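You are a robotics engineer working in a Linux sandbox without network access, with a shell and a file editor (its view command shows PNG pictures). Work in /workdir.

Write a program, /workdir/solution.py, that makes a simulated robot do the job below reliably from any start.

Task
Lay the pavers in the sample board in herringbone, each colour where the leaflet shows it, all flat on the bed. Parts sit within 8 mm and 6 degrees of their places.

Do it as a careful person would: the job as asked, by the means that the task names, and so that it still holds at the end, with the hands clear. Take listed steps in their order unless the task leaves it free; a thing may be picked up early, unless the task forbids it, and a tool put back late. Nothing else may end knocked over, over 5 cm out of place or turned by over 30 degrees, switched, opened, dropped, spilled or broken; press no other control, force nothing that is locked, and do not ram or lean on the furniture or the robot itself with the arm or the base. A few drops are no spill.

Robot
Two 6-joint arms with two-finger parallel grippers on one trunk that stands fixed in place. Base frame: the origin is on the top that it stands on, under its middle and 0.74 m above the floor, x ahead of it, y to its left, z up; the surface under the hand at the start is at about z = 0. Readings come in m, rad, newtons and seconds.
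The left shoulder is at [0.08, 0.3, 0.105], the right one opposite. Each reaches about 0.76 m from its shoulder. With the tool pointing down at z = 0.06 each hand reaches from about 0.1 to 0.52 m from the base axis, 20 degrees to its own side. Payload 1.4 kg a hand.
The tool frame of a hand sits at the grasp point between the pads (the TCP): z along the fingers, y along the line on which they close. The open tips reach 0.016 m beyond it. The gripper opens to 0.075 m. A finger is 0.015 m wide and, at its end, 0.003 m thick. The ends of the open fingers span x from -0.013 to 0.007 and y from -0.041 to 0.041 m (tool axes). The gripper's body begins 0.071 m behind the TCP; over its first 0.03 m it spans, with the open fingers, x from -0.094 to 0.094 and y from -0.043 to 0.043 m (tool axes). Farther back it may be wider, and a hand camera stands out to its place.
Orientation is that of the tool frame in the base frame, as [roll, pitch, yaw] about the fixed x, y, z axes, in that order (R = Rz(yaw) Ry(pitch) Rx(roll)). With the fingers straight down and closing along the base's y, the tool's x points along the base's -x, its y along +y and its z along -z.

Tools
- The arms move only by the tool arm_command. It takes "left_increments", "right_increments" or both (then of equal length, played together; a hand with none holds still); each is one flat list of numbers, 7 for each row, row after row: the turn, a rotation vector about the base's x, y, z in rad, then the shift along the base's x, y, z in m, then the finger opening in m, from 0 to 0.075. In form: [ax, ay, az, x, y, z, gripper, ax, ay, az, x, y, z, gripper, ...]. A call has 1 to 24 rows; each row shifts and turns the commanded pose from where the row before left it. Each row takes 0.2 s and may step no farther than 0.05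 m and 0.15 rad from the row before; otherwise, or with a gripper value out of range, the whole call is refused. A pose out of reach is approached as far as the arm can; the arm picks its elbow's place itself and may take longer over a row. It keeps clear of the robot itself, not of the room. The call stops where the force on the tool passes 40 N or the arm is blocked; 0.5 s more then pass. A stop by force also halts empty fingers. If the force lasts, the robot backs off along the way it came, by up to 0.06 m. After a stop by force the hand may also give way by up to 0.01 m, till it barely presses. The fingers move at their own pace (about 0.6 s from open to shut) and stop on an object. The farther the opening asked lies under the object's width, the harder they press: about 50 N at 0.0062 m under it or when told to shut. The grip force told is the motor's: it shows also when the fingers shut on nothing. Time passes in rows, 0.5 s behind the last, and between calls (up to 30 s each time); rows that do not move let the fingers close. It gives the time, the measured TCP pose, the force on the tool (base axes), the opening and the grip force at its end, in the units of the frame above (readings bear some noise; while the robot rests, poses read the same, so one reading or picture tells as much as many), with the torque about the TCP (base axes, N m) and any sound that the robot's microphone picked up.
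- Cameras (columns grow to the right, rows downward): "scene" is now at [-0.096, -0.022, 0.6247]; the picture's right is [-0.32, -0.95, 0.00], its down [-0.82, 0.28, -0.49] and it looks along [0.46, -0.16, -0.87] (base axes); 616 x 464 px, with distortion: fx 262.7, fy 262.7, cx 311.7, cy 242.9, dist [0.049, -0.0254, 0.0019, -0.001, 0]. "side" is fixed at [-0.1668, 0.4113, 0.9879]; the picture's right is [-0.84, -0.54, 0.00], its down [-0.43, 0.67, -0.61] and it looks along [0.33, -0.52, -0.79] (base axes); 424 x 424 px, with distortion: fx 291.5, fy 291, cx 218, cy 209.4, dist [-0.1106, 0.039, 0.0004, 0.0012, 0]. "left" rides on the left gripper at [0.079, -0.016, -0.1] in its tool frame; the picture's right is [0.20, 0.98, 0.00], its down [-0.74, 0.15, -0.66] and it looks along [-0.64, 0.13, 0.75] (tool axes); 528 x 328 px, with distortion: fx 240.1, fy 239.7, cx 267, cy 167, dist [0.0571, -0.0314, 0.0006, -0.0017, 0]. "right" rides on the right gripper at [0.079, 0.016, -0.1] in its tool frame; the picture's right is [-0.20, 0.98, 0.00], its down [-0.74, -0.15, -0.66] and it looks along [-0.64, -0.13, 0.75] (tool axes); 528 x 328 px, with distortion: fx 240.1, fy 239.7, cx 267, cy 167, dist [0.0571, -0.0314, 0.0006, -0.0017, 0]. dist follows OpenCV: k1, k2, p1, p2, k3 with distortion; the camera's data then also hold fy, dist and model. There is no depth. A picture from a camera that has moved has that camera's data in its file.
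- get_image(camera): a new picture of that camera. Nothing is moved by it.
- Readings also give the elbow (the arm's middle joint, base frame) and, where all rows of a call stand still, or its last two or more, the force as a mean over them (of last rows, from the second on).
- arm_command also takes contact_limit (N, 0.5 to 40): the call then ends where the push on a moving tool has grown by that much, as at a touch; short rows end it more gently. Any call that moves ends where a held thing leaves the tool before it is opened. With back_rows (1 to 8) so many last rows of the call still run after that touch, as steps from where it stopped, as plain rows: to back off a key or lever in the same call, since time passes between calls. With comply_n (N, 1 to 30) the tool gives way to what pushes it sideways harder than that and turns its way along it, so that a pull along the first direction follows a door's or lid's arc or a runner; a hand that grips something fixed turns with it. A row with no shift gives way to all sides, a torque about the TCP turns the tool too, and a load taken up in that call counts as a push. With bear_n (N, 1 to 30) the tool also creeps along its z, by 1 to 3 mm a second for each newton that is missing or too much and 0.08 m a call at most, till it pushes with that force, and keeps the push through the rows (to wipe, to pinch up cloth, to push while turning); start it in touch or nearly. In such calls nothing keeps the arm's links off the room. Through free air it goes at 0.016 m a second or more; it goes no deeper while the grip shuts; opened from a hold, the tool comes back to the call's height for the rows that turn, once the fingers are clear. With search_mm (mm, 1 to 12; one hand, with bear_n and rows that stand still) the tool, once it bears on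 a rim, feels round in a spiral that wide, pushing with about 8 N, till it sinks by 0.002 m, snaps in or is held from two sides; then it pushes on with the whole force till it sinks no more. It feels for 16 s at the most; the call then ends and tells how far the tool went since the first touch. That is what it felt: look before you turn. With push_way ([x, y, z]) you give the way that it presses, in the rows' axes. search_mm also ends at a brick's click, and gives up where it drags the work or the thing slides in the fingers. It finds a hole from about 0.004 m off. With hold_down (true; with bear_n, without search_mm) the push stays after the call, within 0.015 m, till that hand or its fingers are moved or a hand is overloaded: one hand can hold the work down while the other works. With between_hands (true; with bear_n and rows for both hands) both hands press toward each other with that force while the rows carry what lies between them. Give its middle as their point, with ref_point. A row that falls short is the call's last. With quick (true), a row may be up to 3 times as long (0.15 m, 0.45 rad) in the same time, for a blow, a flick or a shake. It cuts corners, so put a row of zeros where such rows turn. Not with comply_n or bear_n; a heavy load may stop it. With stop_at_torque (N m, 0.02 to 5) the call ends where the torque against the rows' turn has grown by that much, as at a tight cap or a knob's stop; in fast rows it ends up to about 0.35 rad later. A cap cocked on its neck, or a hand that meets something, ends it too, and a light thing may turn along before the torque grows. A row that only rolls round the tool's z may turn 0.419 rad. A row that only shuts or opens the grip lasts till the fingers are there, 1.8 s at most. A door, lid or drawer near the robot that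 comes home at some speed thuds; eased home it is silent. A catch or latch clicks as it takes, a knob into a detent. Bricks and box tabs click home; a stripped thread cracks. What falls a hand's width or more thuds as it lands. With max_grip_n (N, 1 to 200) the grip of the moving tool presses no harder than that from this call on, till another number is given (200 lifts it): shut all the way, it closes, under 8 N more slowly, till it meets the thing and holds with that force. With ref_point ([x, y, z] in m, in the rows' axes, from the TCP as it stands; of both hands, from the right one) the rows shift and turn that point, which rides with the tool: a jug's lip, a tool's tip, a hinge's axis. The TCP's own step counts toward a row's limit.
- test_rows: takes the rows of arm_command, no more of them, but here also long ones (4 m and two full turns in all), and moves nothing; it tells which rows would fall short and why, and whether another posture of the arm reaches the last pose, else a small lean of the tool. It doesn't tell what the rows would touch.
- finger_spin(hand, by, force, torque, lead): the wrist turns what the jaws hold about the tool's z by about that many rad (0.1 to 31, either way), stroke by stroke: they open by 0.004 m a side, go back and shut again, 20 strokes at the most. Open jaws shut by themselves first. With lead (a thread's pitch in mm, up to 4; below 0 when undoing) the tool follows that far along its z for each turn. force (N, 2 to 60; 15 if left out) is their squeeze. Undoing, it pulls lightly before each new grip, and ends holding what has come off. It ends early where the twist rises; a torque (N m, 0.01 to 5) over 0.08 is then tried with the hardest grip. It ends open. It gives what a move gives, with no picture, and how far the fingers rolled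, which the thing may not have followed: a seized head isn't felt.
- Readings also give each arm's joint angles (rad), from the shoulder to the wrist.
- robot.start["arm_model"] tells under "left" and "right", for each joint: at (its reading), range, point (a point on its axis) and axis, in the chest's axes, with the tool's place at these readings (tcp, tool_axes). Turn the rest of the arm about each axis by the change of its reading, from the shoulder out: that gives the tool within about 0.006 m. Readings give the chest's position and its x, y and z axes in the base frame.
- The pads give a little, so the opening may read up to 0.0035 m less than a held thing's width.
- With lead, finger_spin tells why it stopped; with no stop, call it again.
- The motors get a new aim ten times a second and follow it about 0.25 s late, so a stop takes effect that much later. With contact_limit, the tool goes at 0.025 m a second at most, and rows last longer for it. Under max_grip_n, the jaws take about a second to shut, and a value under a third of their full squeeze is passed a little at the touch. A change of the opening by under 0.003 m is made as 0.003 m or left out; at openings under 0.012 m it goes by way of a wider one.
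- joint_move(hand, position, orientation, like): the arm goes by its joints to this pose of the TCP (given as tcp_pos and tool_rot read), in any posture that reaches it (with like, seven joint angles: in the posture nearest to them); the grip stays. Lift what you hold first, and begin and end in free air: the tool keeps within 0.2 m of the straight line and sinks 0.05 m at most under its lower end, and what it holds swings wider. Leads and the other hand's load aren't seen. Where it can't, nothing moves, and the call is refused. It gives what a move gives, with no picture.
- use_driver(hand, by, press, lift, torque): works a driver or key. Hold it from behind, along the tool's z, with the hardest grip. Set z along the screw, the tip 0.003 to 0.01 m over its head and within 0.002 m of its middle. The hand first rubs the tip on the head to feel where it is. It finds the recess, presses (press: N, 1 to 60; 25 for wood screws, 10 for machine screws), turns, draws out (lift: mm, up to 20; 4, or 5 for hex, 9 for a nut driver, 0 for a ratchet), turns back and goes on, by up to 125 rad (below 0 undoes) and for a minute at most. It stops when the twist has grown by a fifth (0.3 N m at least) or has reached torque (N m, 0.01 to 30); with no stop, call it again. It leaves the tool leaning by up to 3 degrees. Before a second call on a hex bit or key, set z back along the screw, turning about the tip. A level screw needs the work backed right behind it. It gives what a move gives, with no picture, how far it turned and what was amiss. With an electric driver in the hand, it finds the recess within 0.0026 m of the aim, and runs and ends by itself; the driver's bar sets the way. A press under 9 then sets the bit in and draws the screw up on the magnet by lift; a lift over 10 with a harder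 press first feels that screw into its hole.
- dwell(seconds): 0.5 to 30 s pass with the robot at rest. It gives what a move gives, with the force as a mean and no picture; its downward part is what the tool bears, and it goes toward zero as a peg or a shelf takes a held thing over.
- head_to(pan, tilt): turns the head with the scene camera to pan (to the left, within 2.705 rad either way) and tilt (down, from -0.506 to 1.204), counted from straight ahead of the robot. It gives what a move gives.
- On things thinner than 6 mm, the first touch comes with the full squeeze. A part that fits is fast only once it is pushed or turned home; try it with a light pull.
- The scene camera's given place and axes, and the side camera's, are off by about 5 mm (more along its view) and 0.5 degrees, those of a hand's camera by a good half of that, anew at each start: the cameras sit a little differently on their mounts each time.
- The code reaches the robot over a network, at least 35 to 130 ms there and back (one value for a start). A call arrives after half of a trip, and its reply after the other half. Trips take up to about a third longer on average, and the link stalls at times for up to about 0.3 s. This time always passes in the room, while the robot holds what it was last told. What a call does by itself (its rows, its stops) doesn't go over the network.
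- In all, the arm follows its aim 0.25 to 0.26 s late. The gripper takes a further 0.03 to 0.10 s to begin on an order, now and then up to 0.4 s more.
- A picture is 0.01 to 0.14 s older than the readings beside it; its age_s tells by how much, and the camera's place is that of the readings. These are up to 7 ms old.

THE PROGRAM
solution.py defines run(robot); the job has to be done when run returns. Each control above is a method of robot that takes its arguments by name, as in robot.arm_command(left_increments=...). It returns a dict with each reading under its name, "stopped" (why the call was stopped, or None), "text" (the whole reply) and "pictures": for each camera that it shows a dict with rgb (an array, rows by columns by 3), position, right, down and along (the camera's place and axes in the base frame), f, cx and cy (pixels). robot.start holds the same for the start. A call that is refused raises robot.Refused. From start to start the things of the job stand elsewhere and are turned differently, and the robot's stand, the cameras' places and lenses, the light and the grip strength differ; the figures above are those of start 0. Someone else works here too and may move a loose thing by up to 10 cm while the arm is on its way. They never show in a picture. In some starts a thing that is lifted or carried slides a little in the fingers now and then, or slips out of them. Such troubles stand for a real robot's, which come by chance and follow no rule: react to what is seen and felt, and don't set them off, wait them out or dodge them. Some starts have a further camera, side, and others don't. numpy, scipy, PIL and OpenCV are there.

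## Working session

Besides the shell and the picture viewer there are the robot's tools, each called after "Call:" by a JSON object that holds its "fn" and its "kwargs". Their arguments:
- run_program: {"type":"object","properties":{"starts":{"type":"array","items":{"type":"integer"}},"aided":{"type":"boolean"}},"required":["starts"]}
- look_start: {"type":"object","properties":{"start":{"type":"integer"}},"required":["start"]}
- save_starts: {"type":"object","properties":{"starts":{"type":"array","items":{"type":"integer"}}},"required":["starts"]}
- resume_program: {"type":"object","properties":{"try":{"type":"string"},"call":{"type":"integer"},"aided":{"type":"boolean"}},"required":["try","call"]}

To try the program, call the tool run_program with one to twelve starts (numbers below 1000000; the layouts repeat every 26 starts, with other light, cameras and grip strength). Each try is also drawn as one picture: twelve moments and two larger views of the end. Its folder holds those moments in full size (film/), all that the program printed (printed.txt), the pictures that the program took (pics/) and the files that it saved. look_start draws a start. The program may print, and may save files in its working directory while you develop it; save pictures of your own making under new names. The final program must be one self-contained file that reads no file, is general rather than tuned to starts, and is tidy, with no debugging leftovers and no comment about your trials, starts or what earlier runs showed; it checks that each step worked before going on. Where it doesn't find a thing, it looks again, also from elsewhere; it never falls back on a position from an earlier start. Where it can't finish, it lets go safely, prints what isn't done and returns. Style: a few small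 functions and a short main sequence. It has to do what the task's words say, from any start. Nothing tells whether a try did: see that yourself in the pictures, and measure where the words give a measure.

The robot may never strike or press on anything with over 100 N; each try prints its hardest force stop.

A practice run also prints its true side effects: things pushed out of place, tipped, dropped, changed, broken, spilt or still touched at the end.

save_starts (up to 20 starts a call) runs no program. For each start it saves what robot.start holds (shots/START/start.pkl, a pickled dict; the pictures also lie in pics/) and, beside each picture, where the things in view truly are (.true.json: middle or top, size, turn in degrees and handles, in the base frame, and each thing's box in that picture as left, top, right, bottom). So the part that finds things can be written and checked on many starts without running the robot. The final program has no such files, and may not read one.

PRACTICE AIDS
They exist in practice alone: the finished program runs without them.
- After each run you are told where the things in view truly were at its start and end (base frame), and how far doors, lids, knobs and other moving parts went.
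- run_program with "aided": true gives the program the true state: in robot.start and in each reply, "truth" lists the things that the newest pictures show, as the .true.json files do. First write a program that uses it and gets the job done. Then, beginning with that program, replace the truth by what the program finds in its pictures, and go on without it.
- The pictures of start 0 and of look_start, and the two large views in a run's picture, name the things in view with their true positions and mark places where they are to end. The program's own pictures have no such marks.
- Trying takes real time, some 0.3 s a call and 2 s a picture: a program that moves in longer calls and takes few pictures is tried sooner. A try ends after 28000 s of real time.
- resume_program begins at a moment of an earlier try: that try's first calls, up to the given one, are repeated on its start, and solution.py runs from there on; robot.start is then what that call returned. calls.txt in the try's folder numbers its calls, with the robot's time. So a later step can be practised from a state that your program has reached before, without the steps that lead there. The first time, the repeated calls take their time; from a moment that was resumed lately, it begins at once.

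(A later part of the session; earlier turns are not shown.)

Call:
{"fn": "run_program", "kwargs": {"starts": [19,13,5,0,24,7], "aided": true}}

```text
start 19: the program ran to its end; ended at 1260 s after 955 calls; force stops 0; side effects: none; picture: runs/013_start19/film.png
truly, at the start (base frame, m): sample board middle [0.386, -0.017, 0.013], turned -89.0 degrees; clay paver middle [0.148, 0.17, 0.013], turned -174.0 degrees; clay paver middle [0.042, -0.12, 0.013], turned 121.0 degrees; clay paver middle [0.292, 0.531, 0.013], turned 179.0 degrees; clay paver middle [0.436, -0.242, 0.013], turned 11.0 degrees; clay paver middle [0.191, 0.38, 0.013], turned -1.0 degrees; clay paver middle [0.272, -0.31, 0.013], turned 29.0 degrees; clay paver middle [0.569, 0.496, 0.013], turned -15.0 degrees; clay paver middle [0.168, -0.431, 0.013], turned 71.0 degrees; clay paver middle [0.594, 0.277, 0.013], turned 14.0 degrees; clay paver middle [0.42, -0.348, 0.013], turned -16.0 degrees; half paver middle [0.181, -0.02, 0.013], turned -81.0 degrees; half paver middle [0.109, 0.03, 0.013], turned 1.0 degrees; half paver middle [0.309, 0.249, 0.013], turned 51.0 degrees; half paver middle [0.488, -0.48, 0.013], turned -152.0 degrees; leaflet middle [0.655, -0.09, 0.133], turned -91.0 degrees
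truly, at the end (base frame, m): sample board middle [0.386, -0.017, 0.013], turned -89.0 degrees; clay paver middle [0.342, 0.036, 0.025], turned 91.0 degrees; clay paver middle [0.29, 0.085, 0.025], turned 91.0 degrees; clay paver middle [0.397, -0.017, 0.025], turned 91.0 degrees; clay paver middle [0.448, -0.066, 0.025], turned 92.0 degrees; clay paver middle [0.293, -0.122, 0.025], turned 91.0 degrees; clay paver middle [0.365, 0.113, 0.025], turned -179.0 degrees; clay paver middle [0.318, -0.044, 0.025], turned 1.0 degrees; clay paver middle [0.423, -0.145, 0.025], turned -178.0 degrees; clay paver middle [0.373, -0.094, 0.025], turned -179.0 degrees; clay paver middle [0.42, 0.061, 0.025], turned -176.0 degrees; half paver middle [0.443, 0.113, 0.025], turned 93.0 degrees; half paver middle [0.447, 0.01, 0.025], turned 92.0 degrees; half paver middle [0.292, 0.009, 0.025], turned -89.0 degrees; half paver middle [0.344, -0.146, 0.025], turned -179.0 degrees
cpu 110; 24:survey 13 + 0; 43:slid [  0.5  -0.0  -0.8   0.0  -2.1   0.0]; 89:STOPPED stopped in row 7 (right hand): the held thing left the tool; 91:pick failed; 114:survey 12 + 1; 141:relay True; 216:relay True; 338:slid [  1.6  -0.2  -6.4  -0.1  -1.3   0.1]; 352:insert False; 419:insert False; 437:NOT FLAT 4.4 0.88; 525:refused; 526:refused; 527:push; 568:survey 5 + 8; 603:NOT FLAT 6.0 0.80; 604:push; 646:survey 5 + 9; 678:relay True; 720:push; 761:survey 4 + 10; 890:refused; 916:relay True; 952:NOT FLAT 7.8 0.87

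start 13: the program ran to its end; ended at 890 s after 664 calls; force stops 0; side effects: none; picture: runs/013_start13/film.png
truly, at the start (base frame, m): sample board middle [0.364, 0.3, 0.013], turned -90.0 degrees; clay paver middle [0.305, 0.793, 0.013], turned 170.0 degrees; clay paver middle [0.145, 0.106, 0.013], turned 57.0 degrees; clay paver middle [0.324, 0.706, 0.013], turned 13.0 degrees; clay paver middle [0.498, 0.065, 0.013], turned 145.0 degrees; clay paver middle [0.643, 0.592, 0.013], turned 123.0 degrees; clay paver middle [0.307, 0.045, 0.013], turned 5.0 degrees; clay paver middle [0.322, 0.589, 0.013], turned -135.0 degrees; clay paver middle [0.418, -0.205, 0.013], turned 164.0 degrees; clay paver middle [0.519, 0.541, 0.013], turned 165.0 degrees; clay paver middle [0.463, -0.025, 0.013], turned 0.0 degrees; half paver middle [0.119, 0.44, 0.013], turned 23.0 degrees; half paver middle [0.138, -0.064, 0.013], turned -142.0 degrees; half paver middle [0.084, 0.631, 0.013], turned 147.0 degrees; half paver middle [0.335, -0.104, 0.013], turned 9.0 degrees; leaflet middle [0.682, 0.259, 0.133], turned -92.0 degrees
truly, at the end (base frame, m): sample board middle [0.364, 0.3, 0.013], turned -90.0 degrees; clay paver middle [0.271, 0.403, 0.025], turned -90.0 degrees; clay paver middle [0.426, 0.252, 0.025], turned 90.0 degrees; clay paver middle [0.322, 0.354, 0.025], turned 90.0 degrees; clay paver middle [0.376, 0.302, 0.025], turned 90.0 degrees; clay paver middle [0.526, 0.515, 0.013], turned 130.0 degrees; clay paver middle [0.348, 0.43, 0.025], turned 0.0 degrees; clay paver middle [0.398, 0.378, 0.025], turned -180.0 degrees; clay paver middle [0.397, 0.171, 0.025], turned 0.0 degrees; clay paver middle [0.468, 0.505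, 0.013], turned 130.0 degrees; clay paver middle [0.463, -0.025, 0.013], turned 0.0 degrees; half paver middle [0.119, 0.44, 0.013], turned 23.0 degrees; half paver middle [0.425, 0.429, 0.025], turned -89.0 degrees; half paver middle [0.427, 0.328, 0.025], turned 0.0 degrees; half paver middle [0.335, -0.104, 0.013], turned 9.0 degrees; leaflet middle [0.682, 0.259, 0.133], turned -92.0 degrees
Not done: no red paver could be brought to its place; 8 of 14 pavers are laid.
cpu 111; 24:survey 13 + 0; 91:slid [  0.2  -0.2  -7.0   0.0  -1.8   0.1]; 164:STOPPED stopped in row 6 (left hand): the held thing left the tool; 166:pick failed; 190:survey 11 + 3; 353:relay True; 420:slid [  2.4  -0.1  -6.4  -0.0  -0.9  -0.0]; 444:push; 492:survey 5 + 8; 520:slid [  0.3  -0.1  -5.1  -0.1   0.9   0.0]; 523:STOPPED stopped in row 6 (left hand): the held thing left the tool; 523:lower: lost 0.017; 523:insert None; 523:lay failed; 549:survey 5 + 8; 551:push; 598:survey 3 + 8; 620:survey 3 + 8; 642:survey 3 + 8; 664:survey 3 + 8

start 5: the program ran to its end; ended at 1109 s after 830 calls; force stops 0; side effects: paver red is still touched; picture: runs/013_start5/film.png
truly, at the start (base frame, m): sample board middle [0.31, -0.292, 0.013], turned 7.0 degrees; clay paver middle [0.299, -0.059, 0.013], turned -4.0 degrees; clay paver middle [0.328, -0.628, 0.013], turned 1.0 degrees; clay paver middle [0.356, 0.163, 0.013], turned -178.0 degrees; clay paver middle [0.461, -0.555, 0.013], turned -15.0 degrees; clay paver middle [0.607, 0.002, 0.013], turned 39.0 degrees; clay paver middle [0.114, -0.523, 0.013], turned 8.0 degrees; clay paver middle [0.398, 0.066, 0.013], turned 2.0 degrees; clay paver middle [0.31, -0.528, 0.013], turned 166.0 degrees; clay paver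 middle [0.446, -0.036, 0.013], turned -135.0 degrees; clay paver middle [0.331, -0.757, 0.013], turned 55.0 degrees; half paver middle [0.077, -0.132, 0.013], turned -4.0 degrees; half paver middle [0.214, -0.523, 0.013], turned 0.0 degrees; half paver middle [0.586, 0.142, 0.013], turned -128.0 degrees; half paver middle [0.51, -0.732, 0.013], turned 165.0 degrees; leaflet middle [0.652, -0.385, 0.133], turned -91.0 degrees
truly, at the end (base frame, m): sample board middle [0.31, -0.292, 0.013], turned 7.0 degrees; clay paver middle [0.354, -0.225, 0.025], turned 7.0 degrees; clay paver middle [0.309, -0.283, 0.025], turned 7.0 degrees; clay paver middle [0.26, -0.339, 0.025], turned 6.0 degrees; clay paver middle [0.217, -0.397, 0.025], turned 7.0 degrees; clay paver middle [0.512, -0.081, 0.013], turned 44.0 degrees; clay paver middle [0.182, -0.324, 0.025], turned -83.0 degrees; clay paver middle [0.343, -0.358, 0.025], turned -83.0 degrees; clay paver middle [0.23, -0.266, 0.025], turned -84.0 degrees; clay paver middle [0.435, -0.244, 0.025], turned -83.0 degrees; clay paver middle [0.387, -0.299, 0.025], turned 97.0 degrees; half paver middle [0.174, -0.247, 0.025], turned 94.0 degrees; half paver middle [0.279, -0.234, 0.025], turned 7.0 degrees; half paver middle [0.293, -0.387, 0.025], turned 97.0 degrees; half paver middle [0.443, -0.32, 0.025], turned -82.0 degrees; leaflet middle [0.652, -0.385, 0.133], turned -91.0 degrees
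cpu 88; 24:survey 14 + 0; 27:refused; 29:refused; 31:refused; 68:refused; 70:refused; 72:refused; 96:slid [ -0.5  -0.0   1.8  -0.1   1.6   0.1]; 106:slid [  0.7  -0.1  -2.4  -0.0  -1.7  -0.0]; 237:NOT FLAT 9.0 0.75; 272:NOT FLAT 8.7 0.77; 307:slid [  0.9  -0.0  -1.1  -0.1  -1.0   0.0]; 351:relay True; 388:NOT FLAT 5.1 0.76; 420:slid [ -1.6   0.1   0.4  -0.1  -0.2   0.0]; 429:NOT FLAT 4.9 0.81; 496:relay True; 539:push; 578:survey 3 + 11; 611:relay True; 650:push; 695:survey 2 + 12; 697:push; 744:survey 2 + 12; 790:insert False; 813:push; 829:STOPPED stopped in row 7 (right hand): the arm was blocked (hand o; 829:CRASH    r=f(*a,**k)
  File "solution.py", line 917, in push
    a

start 0: the program ran to its end; ended at 1236 s after 935 calls; force stops 0; side effects: none; picture: runs/013_start0/film.png
truly, at the start (base frame, m): sample board middle [0.332, -0.264, 0.013], turned -89.0 degrees; clay paver middle [0.109, 0.116, 0.013], turned -75.0 degrees; clay paver middle [0.292, -0.546, 0.013], turned -3.0 degrees; clay paver middle [0.363, 0.022, 0.013], turned 29.0 degrees; clay paver middle [0.455, -0.494, 0.013], turned -8.0 degrees; clay paver middle [0.045, -0.122, 0.013], turned -117.0 degrees; clay paver middle [0.018, -0.523, 0.013], turned 82.0 degrees; clay paver middle [0.561, 0.102, 0.013], turned 111.0 degrees; clay paver middle [0.303, -0.634, 0.013], turned -22.0 degrees; clay paver middle [0.505, 0.216, 0.013], turned 162.0 degrees; clay paver middle [0.533, -0.602, 0.013], turned 177.0 degrees; half paver middle [0.141, -0.199, 0.013], turned 62.0 degrees; half paver middle [0.4, -0.772, 0.013], turned -75.0 degrees; half paver middle [0.231, 0.066, 0.013], turned 87.0 degrees; half paver middle [0.504, -0.691, 0.013], turned 14.0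 degrees; box of joint sand middle [0.668, 0.31, 0.085], turned -81.0 degrees
truly, at the end (base frame, m): sample board middle [0.332, -0.264, 0.013], turned -89.0 degrees; clay paver middle [0.344, -0.263, 0.025], turned 90.0 degrees; clay paver middle [0.395, -0.313, 0.025], turned -89.0 degrees; clay paver middle [0.292, -0.213, 0.025], turned 92.0 degrees; clay paver middle [0.236, -0.163, 0.025], turned 91.0 degrees; clay paver middle [0.241, -0.368, 0.025], turned 91.0 degrees; clay paver middle [0.312, -0.135, 0.025], turned -178.0 degrees; clay paver middle [0.318, -0.343, 0.025], turned 2.0 degrees; clay paver middle [0.371, -0.392, 0.025], turned 2.0 degrees; clay paver middle [0.368, -0.186, 0.025], turned 1.0 degrees; clay paver middle [0.267, -0.292, 0.025], turned -179.0 degrees; half paver middle [0.394, -0.237, 0.025], turned 1.0 degrees; half paver middle [0.238, -0.239, 0.025], turned 91.0 degrees; half paver middle [0.388, -0.134, 0.025], turned 92.0 degrees; half paver middle [0.294, -0.395, 0.025], turned 0.0 degrees; leaflet middle [0.612, -0.197, 0.133], turned -86.0 degrees
cpu 122; 24:survey 14 + 0; 122:pick failed; 145:survey 12 + 2; 175:relay True; 218:refused; 220:refused; 222:refused; 303:NOT FLAT 9.3 0.86; 322:slid [  0.4  -0.0  -5.1  -0.1  -0.7   0.0]; 466:push; 509:survey 5 + 9; 541:relay True; 578:push; 620:survey 4 + 10; 647:relay True; 666:slid [  0.0   0.0  -6.5  -0.0  -1.5   0.0]; 685:push; 730:survey 3 + 11; 761:slid [ -2.3   0.1   1.3  -0.0   0.2   0.0]; 773:push; 815:survey 2 + 12; 870:right hand row 3 (row 3: the arm would meet the robot's body; shor; 872:pick failed; 895:survey 1 + 13

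start 24: the program ran to its end; ended at 1027 s after 766 calls; force stops 0; side effects: none; picture: runs/013_start24/film.png
truly, at the start (base frame, m): sample board middle [0.307, -0.311, 0.013], turned 177.0 degrees; clay paver middle [-0.004, -0.104, 0.013], turned 155.0 degrees; clay paver middle [0.077, -0.642, 0.013], turned -101.0 degrees; clay paver middle [0.442, -0.084, 0.013], turned -134.0 degrees; clay paver middle [0.442, -0.537, 0.013], turned 6.0 degrees; clay paver middle [0.14, -0.004, 0.013], turned -82.0 degrees; clay paver middle [0.229, -0.537, 0.013], turned 8.0 degrees; clay paver middle [0.278, 0.025, 0.013], turned 2.0 degrees; clay paver middle [0.196, -0.749, 0.013], turned -141.0 degrees; clay paver middle [0.504, 0.185, 0.013], turned -74.0 degrees; clay paver middle [0.378, -0.701, 0.013], turned -173.0 degrees; half paver middle [0.235, -0.103, 0.013], turned 68.0 degrees; half paver middle [0.267, -0.625, 0.013], turned 131.0 degrees; half paver middle [0.437, 0.013, 0.013], turned -92.0 degrees; half paver middle [0.431, -0.792, 0.013], turned 15.0 degrees; leaflet middle [0.625, -0.26, 0.133], turned -93.0 degrees
truly, at the end (base frame, m): sample board middle [0.307, -0.311, 0.013], turned 177.0 degrees; clay paver middle [0.21, -0.212, 0.025], turned -3.0 degrees; clay paver middle [0.309, -0.323, 0.025], turned -4.0 degrees; clay paver middle [0.364, -0.272, 0.025], turned 176.0 degrees; clay paver middle [0.413, -0.222, 0.025], turned -3.0 degrees; clay paver middle [0.256, -0.369, 0.025], turned 176.0 degrees; clay paver middle [0.384, -0.349, 0.025], turned -94.0 degrees; clay paver middle [0.438, -0.3, 0.025], turned -94.0 degrees; clay paver middle [0.175, -0.338, 0.025], turned 87.0 degrees; clay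 paver middle [0.285, -0.241, 0.025], turned 87.0 degrees; clay paver middle [0.232, -0.29, 0.025], turned -92.0 degrees; half paver middle [0.434, -0.38, 0.025], turned 87.0 degrees; half paver middle [0.331, -0.375, 0.025], turned -4.0 degrees; half paver middle [0.336, -0.219, 0.025], turned -93.0 degrees; half paver middle [0.181, -0.261, 0.03], turned -93.0 degrees; leaflet middle [0.625, -0.26, 0.133], turned -93.0 degrees
cpu 81; 24:survey 14 + 0; 265:refused; 267:refused; 269:refused; 271:refused; 467:relay True; 557:push; 598:survey 2 + 12; 624:slid [ -1.3  -0.1   1.0   0.0  -6.2   0.0]; 644:NOT FLAT 9.1 0.74; 646:refused; 648:refused; 650:refused; 652:refused; 659:left hand  row 11 (row 11: the arm would meet the other arm; short; 660:left hand  row 1 (row 1: the arm would meet the other arm; short b; 661:left hand  row 1 (row 1: the arm would meet the other arm; short b; 662:left hand  row 1 (row 1: the arm would meet the other arm; short b; 662:pick failed; 685:survey 1 + 13; 703:left hand  row 7 (row 7: the arm would meet the other arm; short b; 704:left hand  row 1 (row 1: the arm would meet the other arm; short b; 716:relay True

start 7: the program ran to its end; ended at 1305 s after 959 calls; force stops 0; side effects: none; picture: runs/013_start7/film.png
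truly, at the start (base frame, m): sample board middle [0.398, 0.099, 0.013], turned 86.0 degrees; clay paver middle [0.174, 0.072, 0.013], turned -20.0 degrees; clay paver middle [0.166, -0.333, 0.013], turned 78.0 degrees; clay paver middle [0.195, 0.457, 0.013], turned -100.0 degrees; clay paver middle [0.548, -0.337, 0.013], turned 25.0 degrees; clay paver middle [0.592, 0.383, 0.013], turned -39.0 degrees; clay paver middle [0.167, -0.071, 0.013], turned -102.0 degrees; clay paver middle [0.475, 0.375, 0.013], turned -85.0 degrees; clay paver middle [0.309, -0.348, 0.013], turned -21.0 degrees; clay paver middle [0.393, 0.606, 0.013], turned -176.0 degrees; clay paver middle [0.416, -0.223, 0.013], turned 116.0 degrees; half paver middle [0.166, 0.215, 0.013], turned 40.0 degrees; half paver middle [0.263, -0.237, 0.013], turned 150.0 degrees; half paver middle [0.445, 0.486, 0.013], turned 124.0 degrees; half paver middle [0.441, -0.33, 0.013], turned -32.0 degrees
truly, at the end (base frame, m): sample board middle [0.398, 0.099, 0.013], turned 86.0 degrees; clay paver middle [0.339, 0.153, 0.025], turned -94.0 degrees; clay paver middle [0.146, -0.414, 0.013], turned 76.0 degrees; clay paver middle [0.387, 0.1, 0.025], turned 84.0 degrees; clay paver middle [0.436, 0.042, 0.025], turned 85.0 degrees; clay paver middle [0.483, -0.012, 0.025], turned -94.0 degrees; clay paver middle [0.355, 0.025, 0.025], turned -4.0 degrees; clay paver middle [0.371, 0.23, 0.025], turned 176.0 degrees; clay paver middle [0.468, 0.119, 0.025], turned 176.0 degrees; clay paver middle [0.421, 0.176, 0.025], turned 176.0 degrees; clay paver middle [0.405, -0.032, 0.025], turned -5.0 degrees; half paver middle [0.489, 0.066, 0.025], turned 85.0 degrees; half paver middle [0.327, -0.025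, 0.025], turned 175.0 degrees; half paver middle [0.333, 0.077, 0.025], turned -95.0 degrees; half paver middle [0.45, 0.225, 0.025], turned 176.0 degrees
Not done: no red paver could be brought to its place; 13 of 14 pavers are laid.
cpu 155; 24:survey 14 + 0; 78:slid [  0.5   0.0  -2.2  -0.1  -2.0   0.1]; 176:slid [  0.1  -0.0  -3.5   0.0  -3.2  -0.0]; 278:NOT FLAT 5.8 0.79; 353:relay True; 375:slid [  2.7  -0.0  -7.8   0.1  -3.7  -0.0]; 404:refused; 406:refused; 408:refused; 410:refused; 412:refused; 414:refused; 416:refused; 417:push; 459:survey 6 + 8; 488:relay True; 529:NOT FLAT 9.9 0.74; 554:slid [ -1.6   0.1   0.8  -0.0   0.4  -0.0]; 601:relay True; 622:slid [ -0.5   0.0   2.5  -0.0  -2.7  -0.0]; 634:slid [ -3.3   0.2  -0.3  -0.0   4.3  -0.1]; 651:left hand  row 7 (row 7: the arm would meet the robot's body; shor; 653:pick failed; 676:survey 3 + 11; 679:refused; 703:slid [ -1.4   0.0   3.4  -0.0   4.2   0.0]; 746:relay True; 799:NOT FLAT 6.4 0.76; 803:refused; 804:refused; 805:refused; 806:refused; 807:refused; 808:refused; 809:push; 849:survey 0 + 13; 871:survey 0 + 13; 893:survey 0 + 13; 915:survey 0 + 13; 937:survey
```

```bash
cd /workdir; for s in 19 13 5 0 24 7; do echo "== $s"; grep -E '!!' runs/013_start$s/trace.txt | grep -v "refused\|relay True\|survey" | cut -c1-170; done; grep -A12 CRASH runs/013_start5/trace.txt | cut -c1-200
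```

```text
== 19
  43   70.4 !! slid [  0.5  -0.0  -0.8   0.0  -2.1   0.0]
  89  120.6 !! STOPPED stopped in row 7 (right hand): the held thing left the tool; the commanded pose is now the
  91  122.9 !! pick failed
 338  439.3 !! slid [  1.6  -0.2  -6.4  -0.1  -1.3   0.1]
 352  453.1 !! insert False
 419  528.1 !! insert False
 437  547.5 !! NOT FLAT 4.4 0.88
 527  663.1 !! push
 603  778.3 !! NOT FLAT 6.0 0.80
 604  778.3 !! push
 720  945.8 !! push
 952 1252.4 !! NOT FLAT 7.8 0.87
== 13
  91  119.6 !! slid [  0.2  -0.2  -7.0   0.0  -1.8   0.1]
 164  198.2 !! STOPPED stopped in row 6 (left hand): the held thing left the tool; the commanded pose is now the 
 166  201.0 !! pick failed
 420  514.3 !! slid [  2.4  -0.1  -6.4  -0.0  -0.9  -0.0]
 444  538.5 !! push
 520  653.0 !! slid [  0.3  -0.1  -5.1  -0.1   0.9   0.0]
 523  658.3 !! STOPPED stopped in row 6 (left hand): the held thing left the tool; the commanded pose is now the 
 523  658.3 !! lower: lost 0.017
 523  658.3 !! insert None
 523  658.3 !! lay failed
 551  703.6 !! push
== 5
  96  122.9 !! slid [ -0.5  -0.0   1.8  -0.1   1.6   0.1]
 106  132.5 !! slid [  0.7  -0.1  -2.4  -0.0  -1.7  -0.0]
 237  279.3 !! NOT FLAT 9.0 0.75
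 272  321.0 !! NOT FLAT 8.7 0.77
 307  360.8 !! slid [  0.9  -0.0  -1.1  -0.1  -1.0   0.0]
 388  470.1 !! NOT FLAT 5.1 0.76
 420  507.8 !! slid [ -1.6   0.1   0.4  -0.1  -0.2   0.0]
 429  517.9 !! NOT FLAT 4.9 0.81
 539  675.4 !! push
 650  841.1 !! push
 697  918.7 !! push
 790 1053.0 !! insert False
 813 1077.9 !! push
 829 1109.3 !! STOPPED stopped in row 7 (right hand): the arm was blocked (hand on something outside); the comman
 829 1109.3 !! CRASH    r=f(*a,**k)
== 0
 122  153.3 !! pick failed
 303  370.6 !! NOT FLAT 9.3 0.86
 322  398.6 !! slid [  0.4  -0.0  -5.1  -0.1  -0.7   0.0]
 466  562.7 !! push
 578  723.8 !! push
 666  855.5 !! slid [  0.0   0.0  -6.5  -0.0  -1.5   0.0]
 685  875.9 !! push
 761  991.8 !! slid [ -2.3   0.1   1.3  -0.0   0.2   0.0]
 773 1002.1 !! push
 870 1137.4 !! right hand row 3 (row 3: the arm would meet the robot's body; short by 0.004 m and 0.0 rad)
 872 1140.8 !! pick failed
== 24
 557  701.4 !! push
 624  816.8 !! slid [ -1.3  -0.1   1.0   0.0  -6.2   0.0]
 644  842.1 !! NOT FLAT 9.1 0.74
 659  864.6 !! left hand  row 11 (row 11: the arm would meet the other arm; short by 0.004 m and 0.017 rad)
 660  865.4 !! left hand  row 1 (row 1: the arm would meet the other arm; short by 0.008 m and 0.0 rad)
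 661  866.3 !! left hand  row 1 (row 1: the arm would meet the other arm; short by 0.006 m and 0.017 rad)
 662  867.1 !! left hand  row 1 (row 1: the arm would meet the other arm; short by 0.006 m and 0.017 rad)
 662  867.1 !! pick failed
 703  934.3 !! left hand  row 7 (row 7: the arm would meet the other arm; short by 0.008 m and 0.0 rad)
 704  935.2 !! left hand  row 1 (row 1: the arm would meet the other arm; short by 0.018 m and 0.035 rad)
== 7
  78  109.4 !! slid [  0.5   0.0  -2.2  -0.1  -2.0   0.1]
 176  231.8 !! slid [  0.1  -0.0  -3.5   0.0  -3.2  -0.0]
 278  349.8 !! NOT FLAT 5.8 0.79
 375  476.6 !! slid [  2.7  -0.0  -7.8   0.1  -3.7  -0.0]
 417  511.0 !! push
 529  681.0 !! NOT FLAT 9.9 0.74
 554  714.3 !! slid [ -1.6   0.1   0.8  -0.0   0.4  -0.0]
 622  809.5 !! slid [ -0.5   0.0   2.5  -0.0  -2.7  -0.0]
 634  823.2 !! slid [ -3.3   0.2  -0.3  -0.0   4.3  -0.1]
 651  844.4 !! left hand  row 7 (row 7: the arm would meet the robot's body; short by 0.005 m and 0.0 rad)
 653  847.5 !! pick failed
 703  920.7 !! slid [ -1.4   0.0   3.4  -0.0   4.2   0.0]
 799 1047.8 !! NOT FLAT 6.4 0.76
 809 1055.4 !! push
 829 1109.3 !! CRASH    r=f(*a,**k)
  File "solution.py", line 917, in push
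    arm.lift()
    ~~~~~~~~^^
  File "solution.py", line 565, in lift
    self.move(np.clip(self.joints_for(goal), LOWEST, HIGHEST), 0.01)
    ~~~~~~~~~^^^^^^^^^^^^^^^^^^^^^^^^^^^^^^^^^^^^^^^^^^^^^^^^^^^^^^^
  File "solution.py", line 501, in move
    return self.play(np.clip([*commands, commands[-1]], LOWEST, HIGHEST))
           ~~~~~~~~~^^^^^^^^^^^^^^^^^^^^^^^^^^^^^^^^^^^^^^^^^^^^^^^^^^^^^
  File "solution.py", line 469, in play
    reply = self.robot.arm_command(**rows)
  File "solution.py", line 1104, in f
```

```bash
cd /workdir && python - <<'E'
import cv2,numpy as np
ims=[cv2.imread(f'runs/013_start{s}/film.png')[600:1000,54:585] for s in(19,13,5,0,24,7)]
cv2.imwrite('/tmp/a.png',np.vstack([np.hstack(ims[:3]),np.hstack(ims[3:])]))
E
```

```text
(no output)
```

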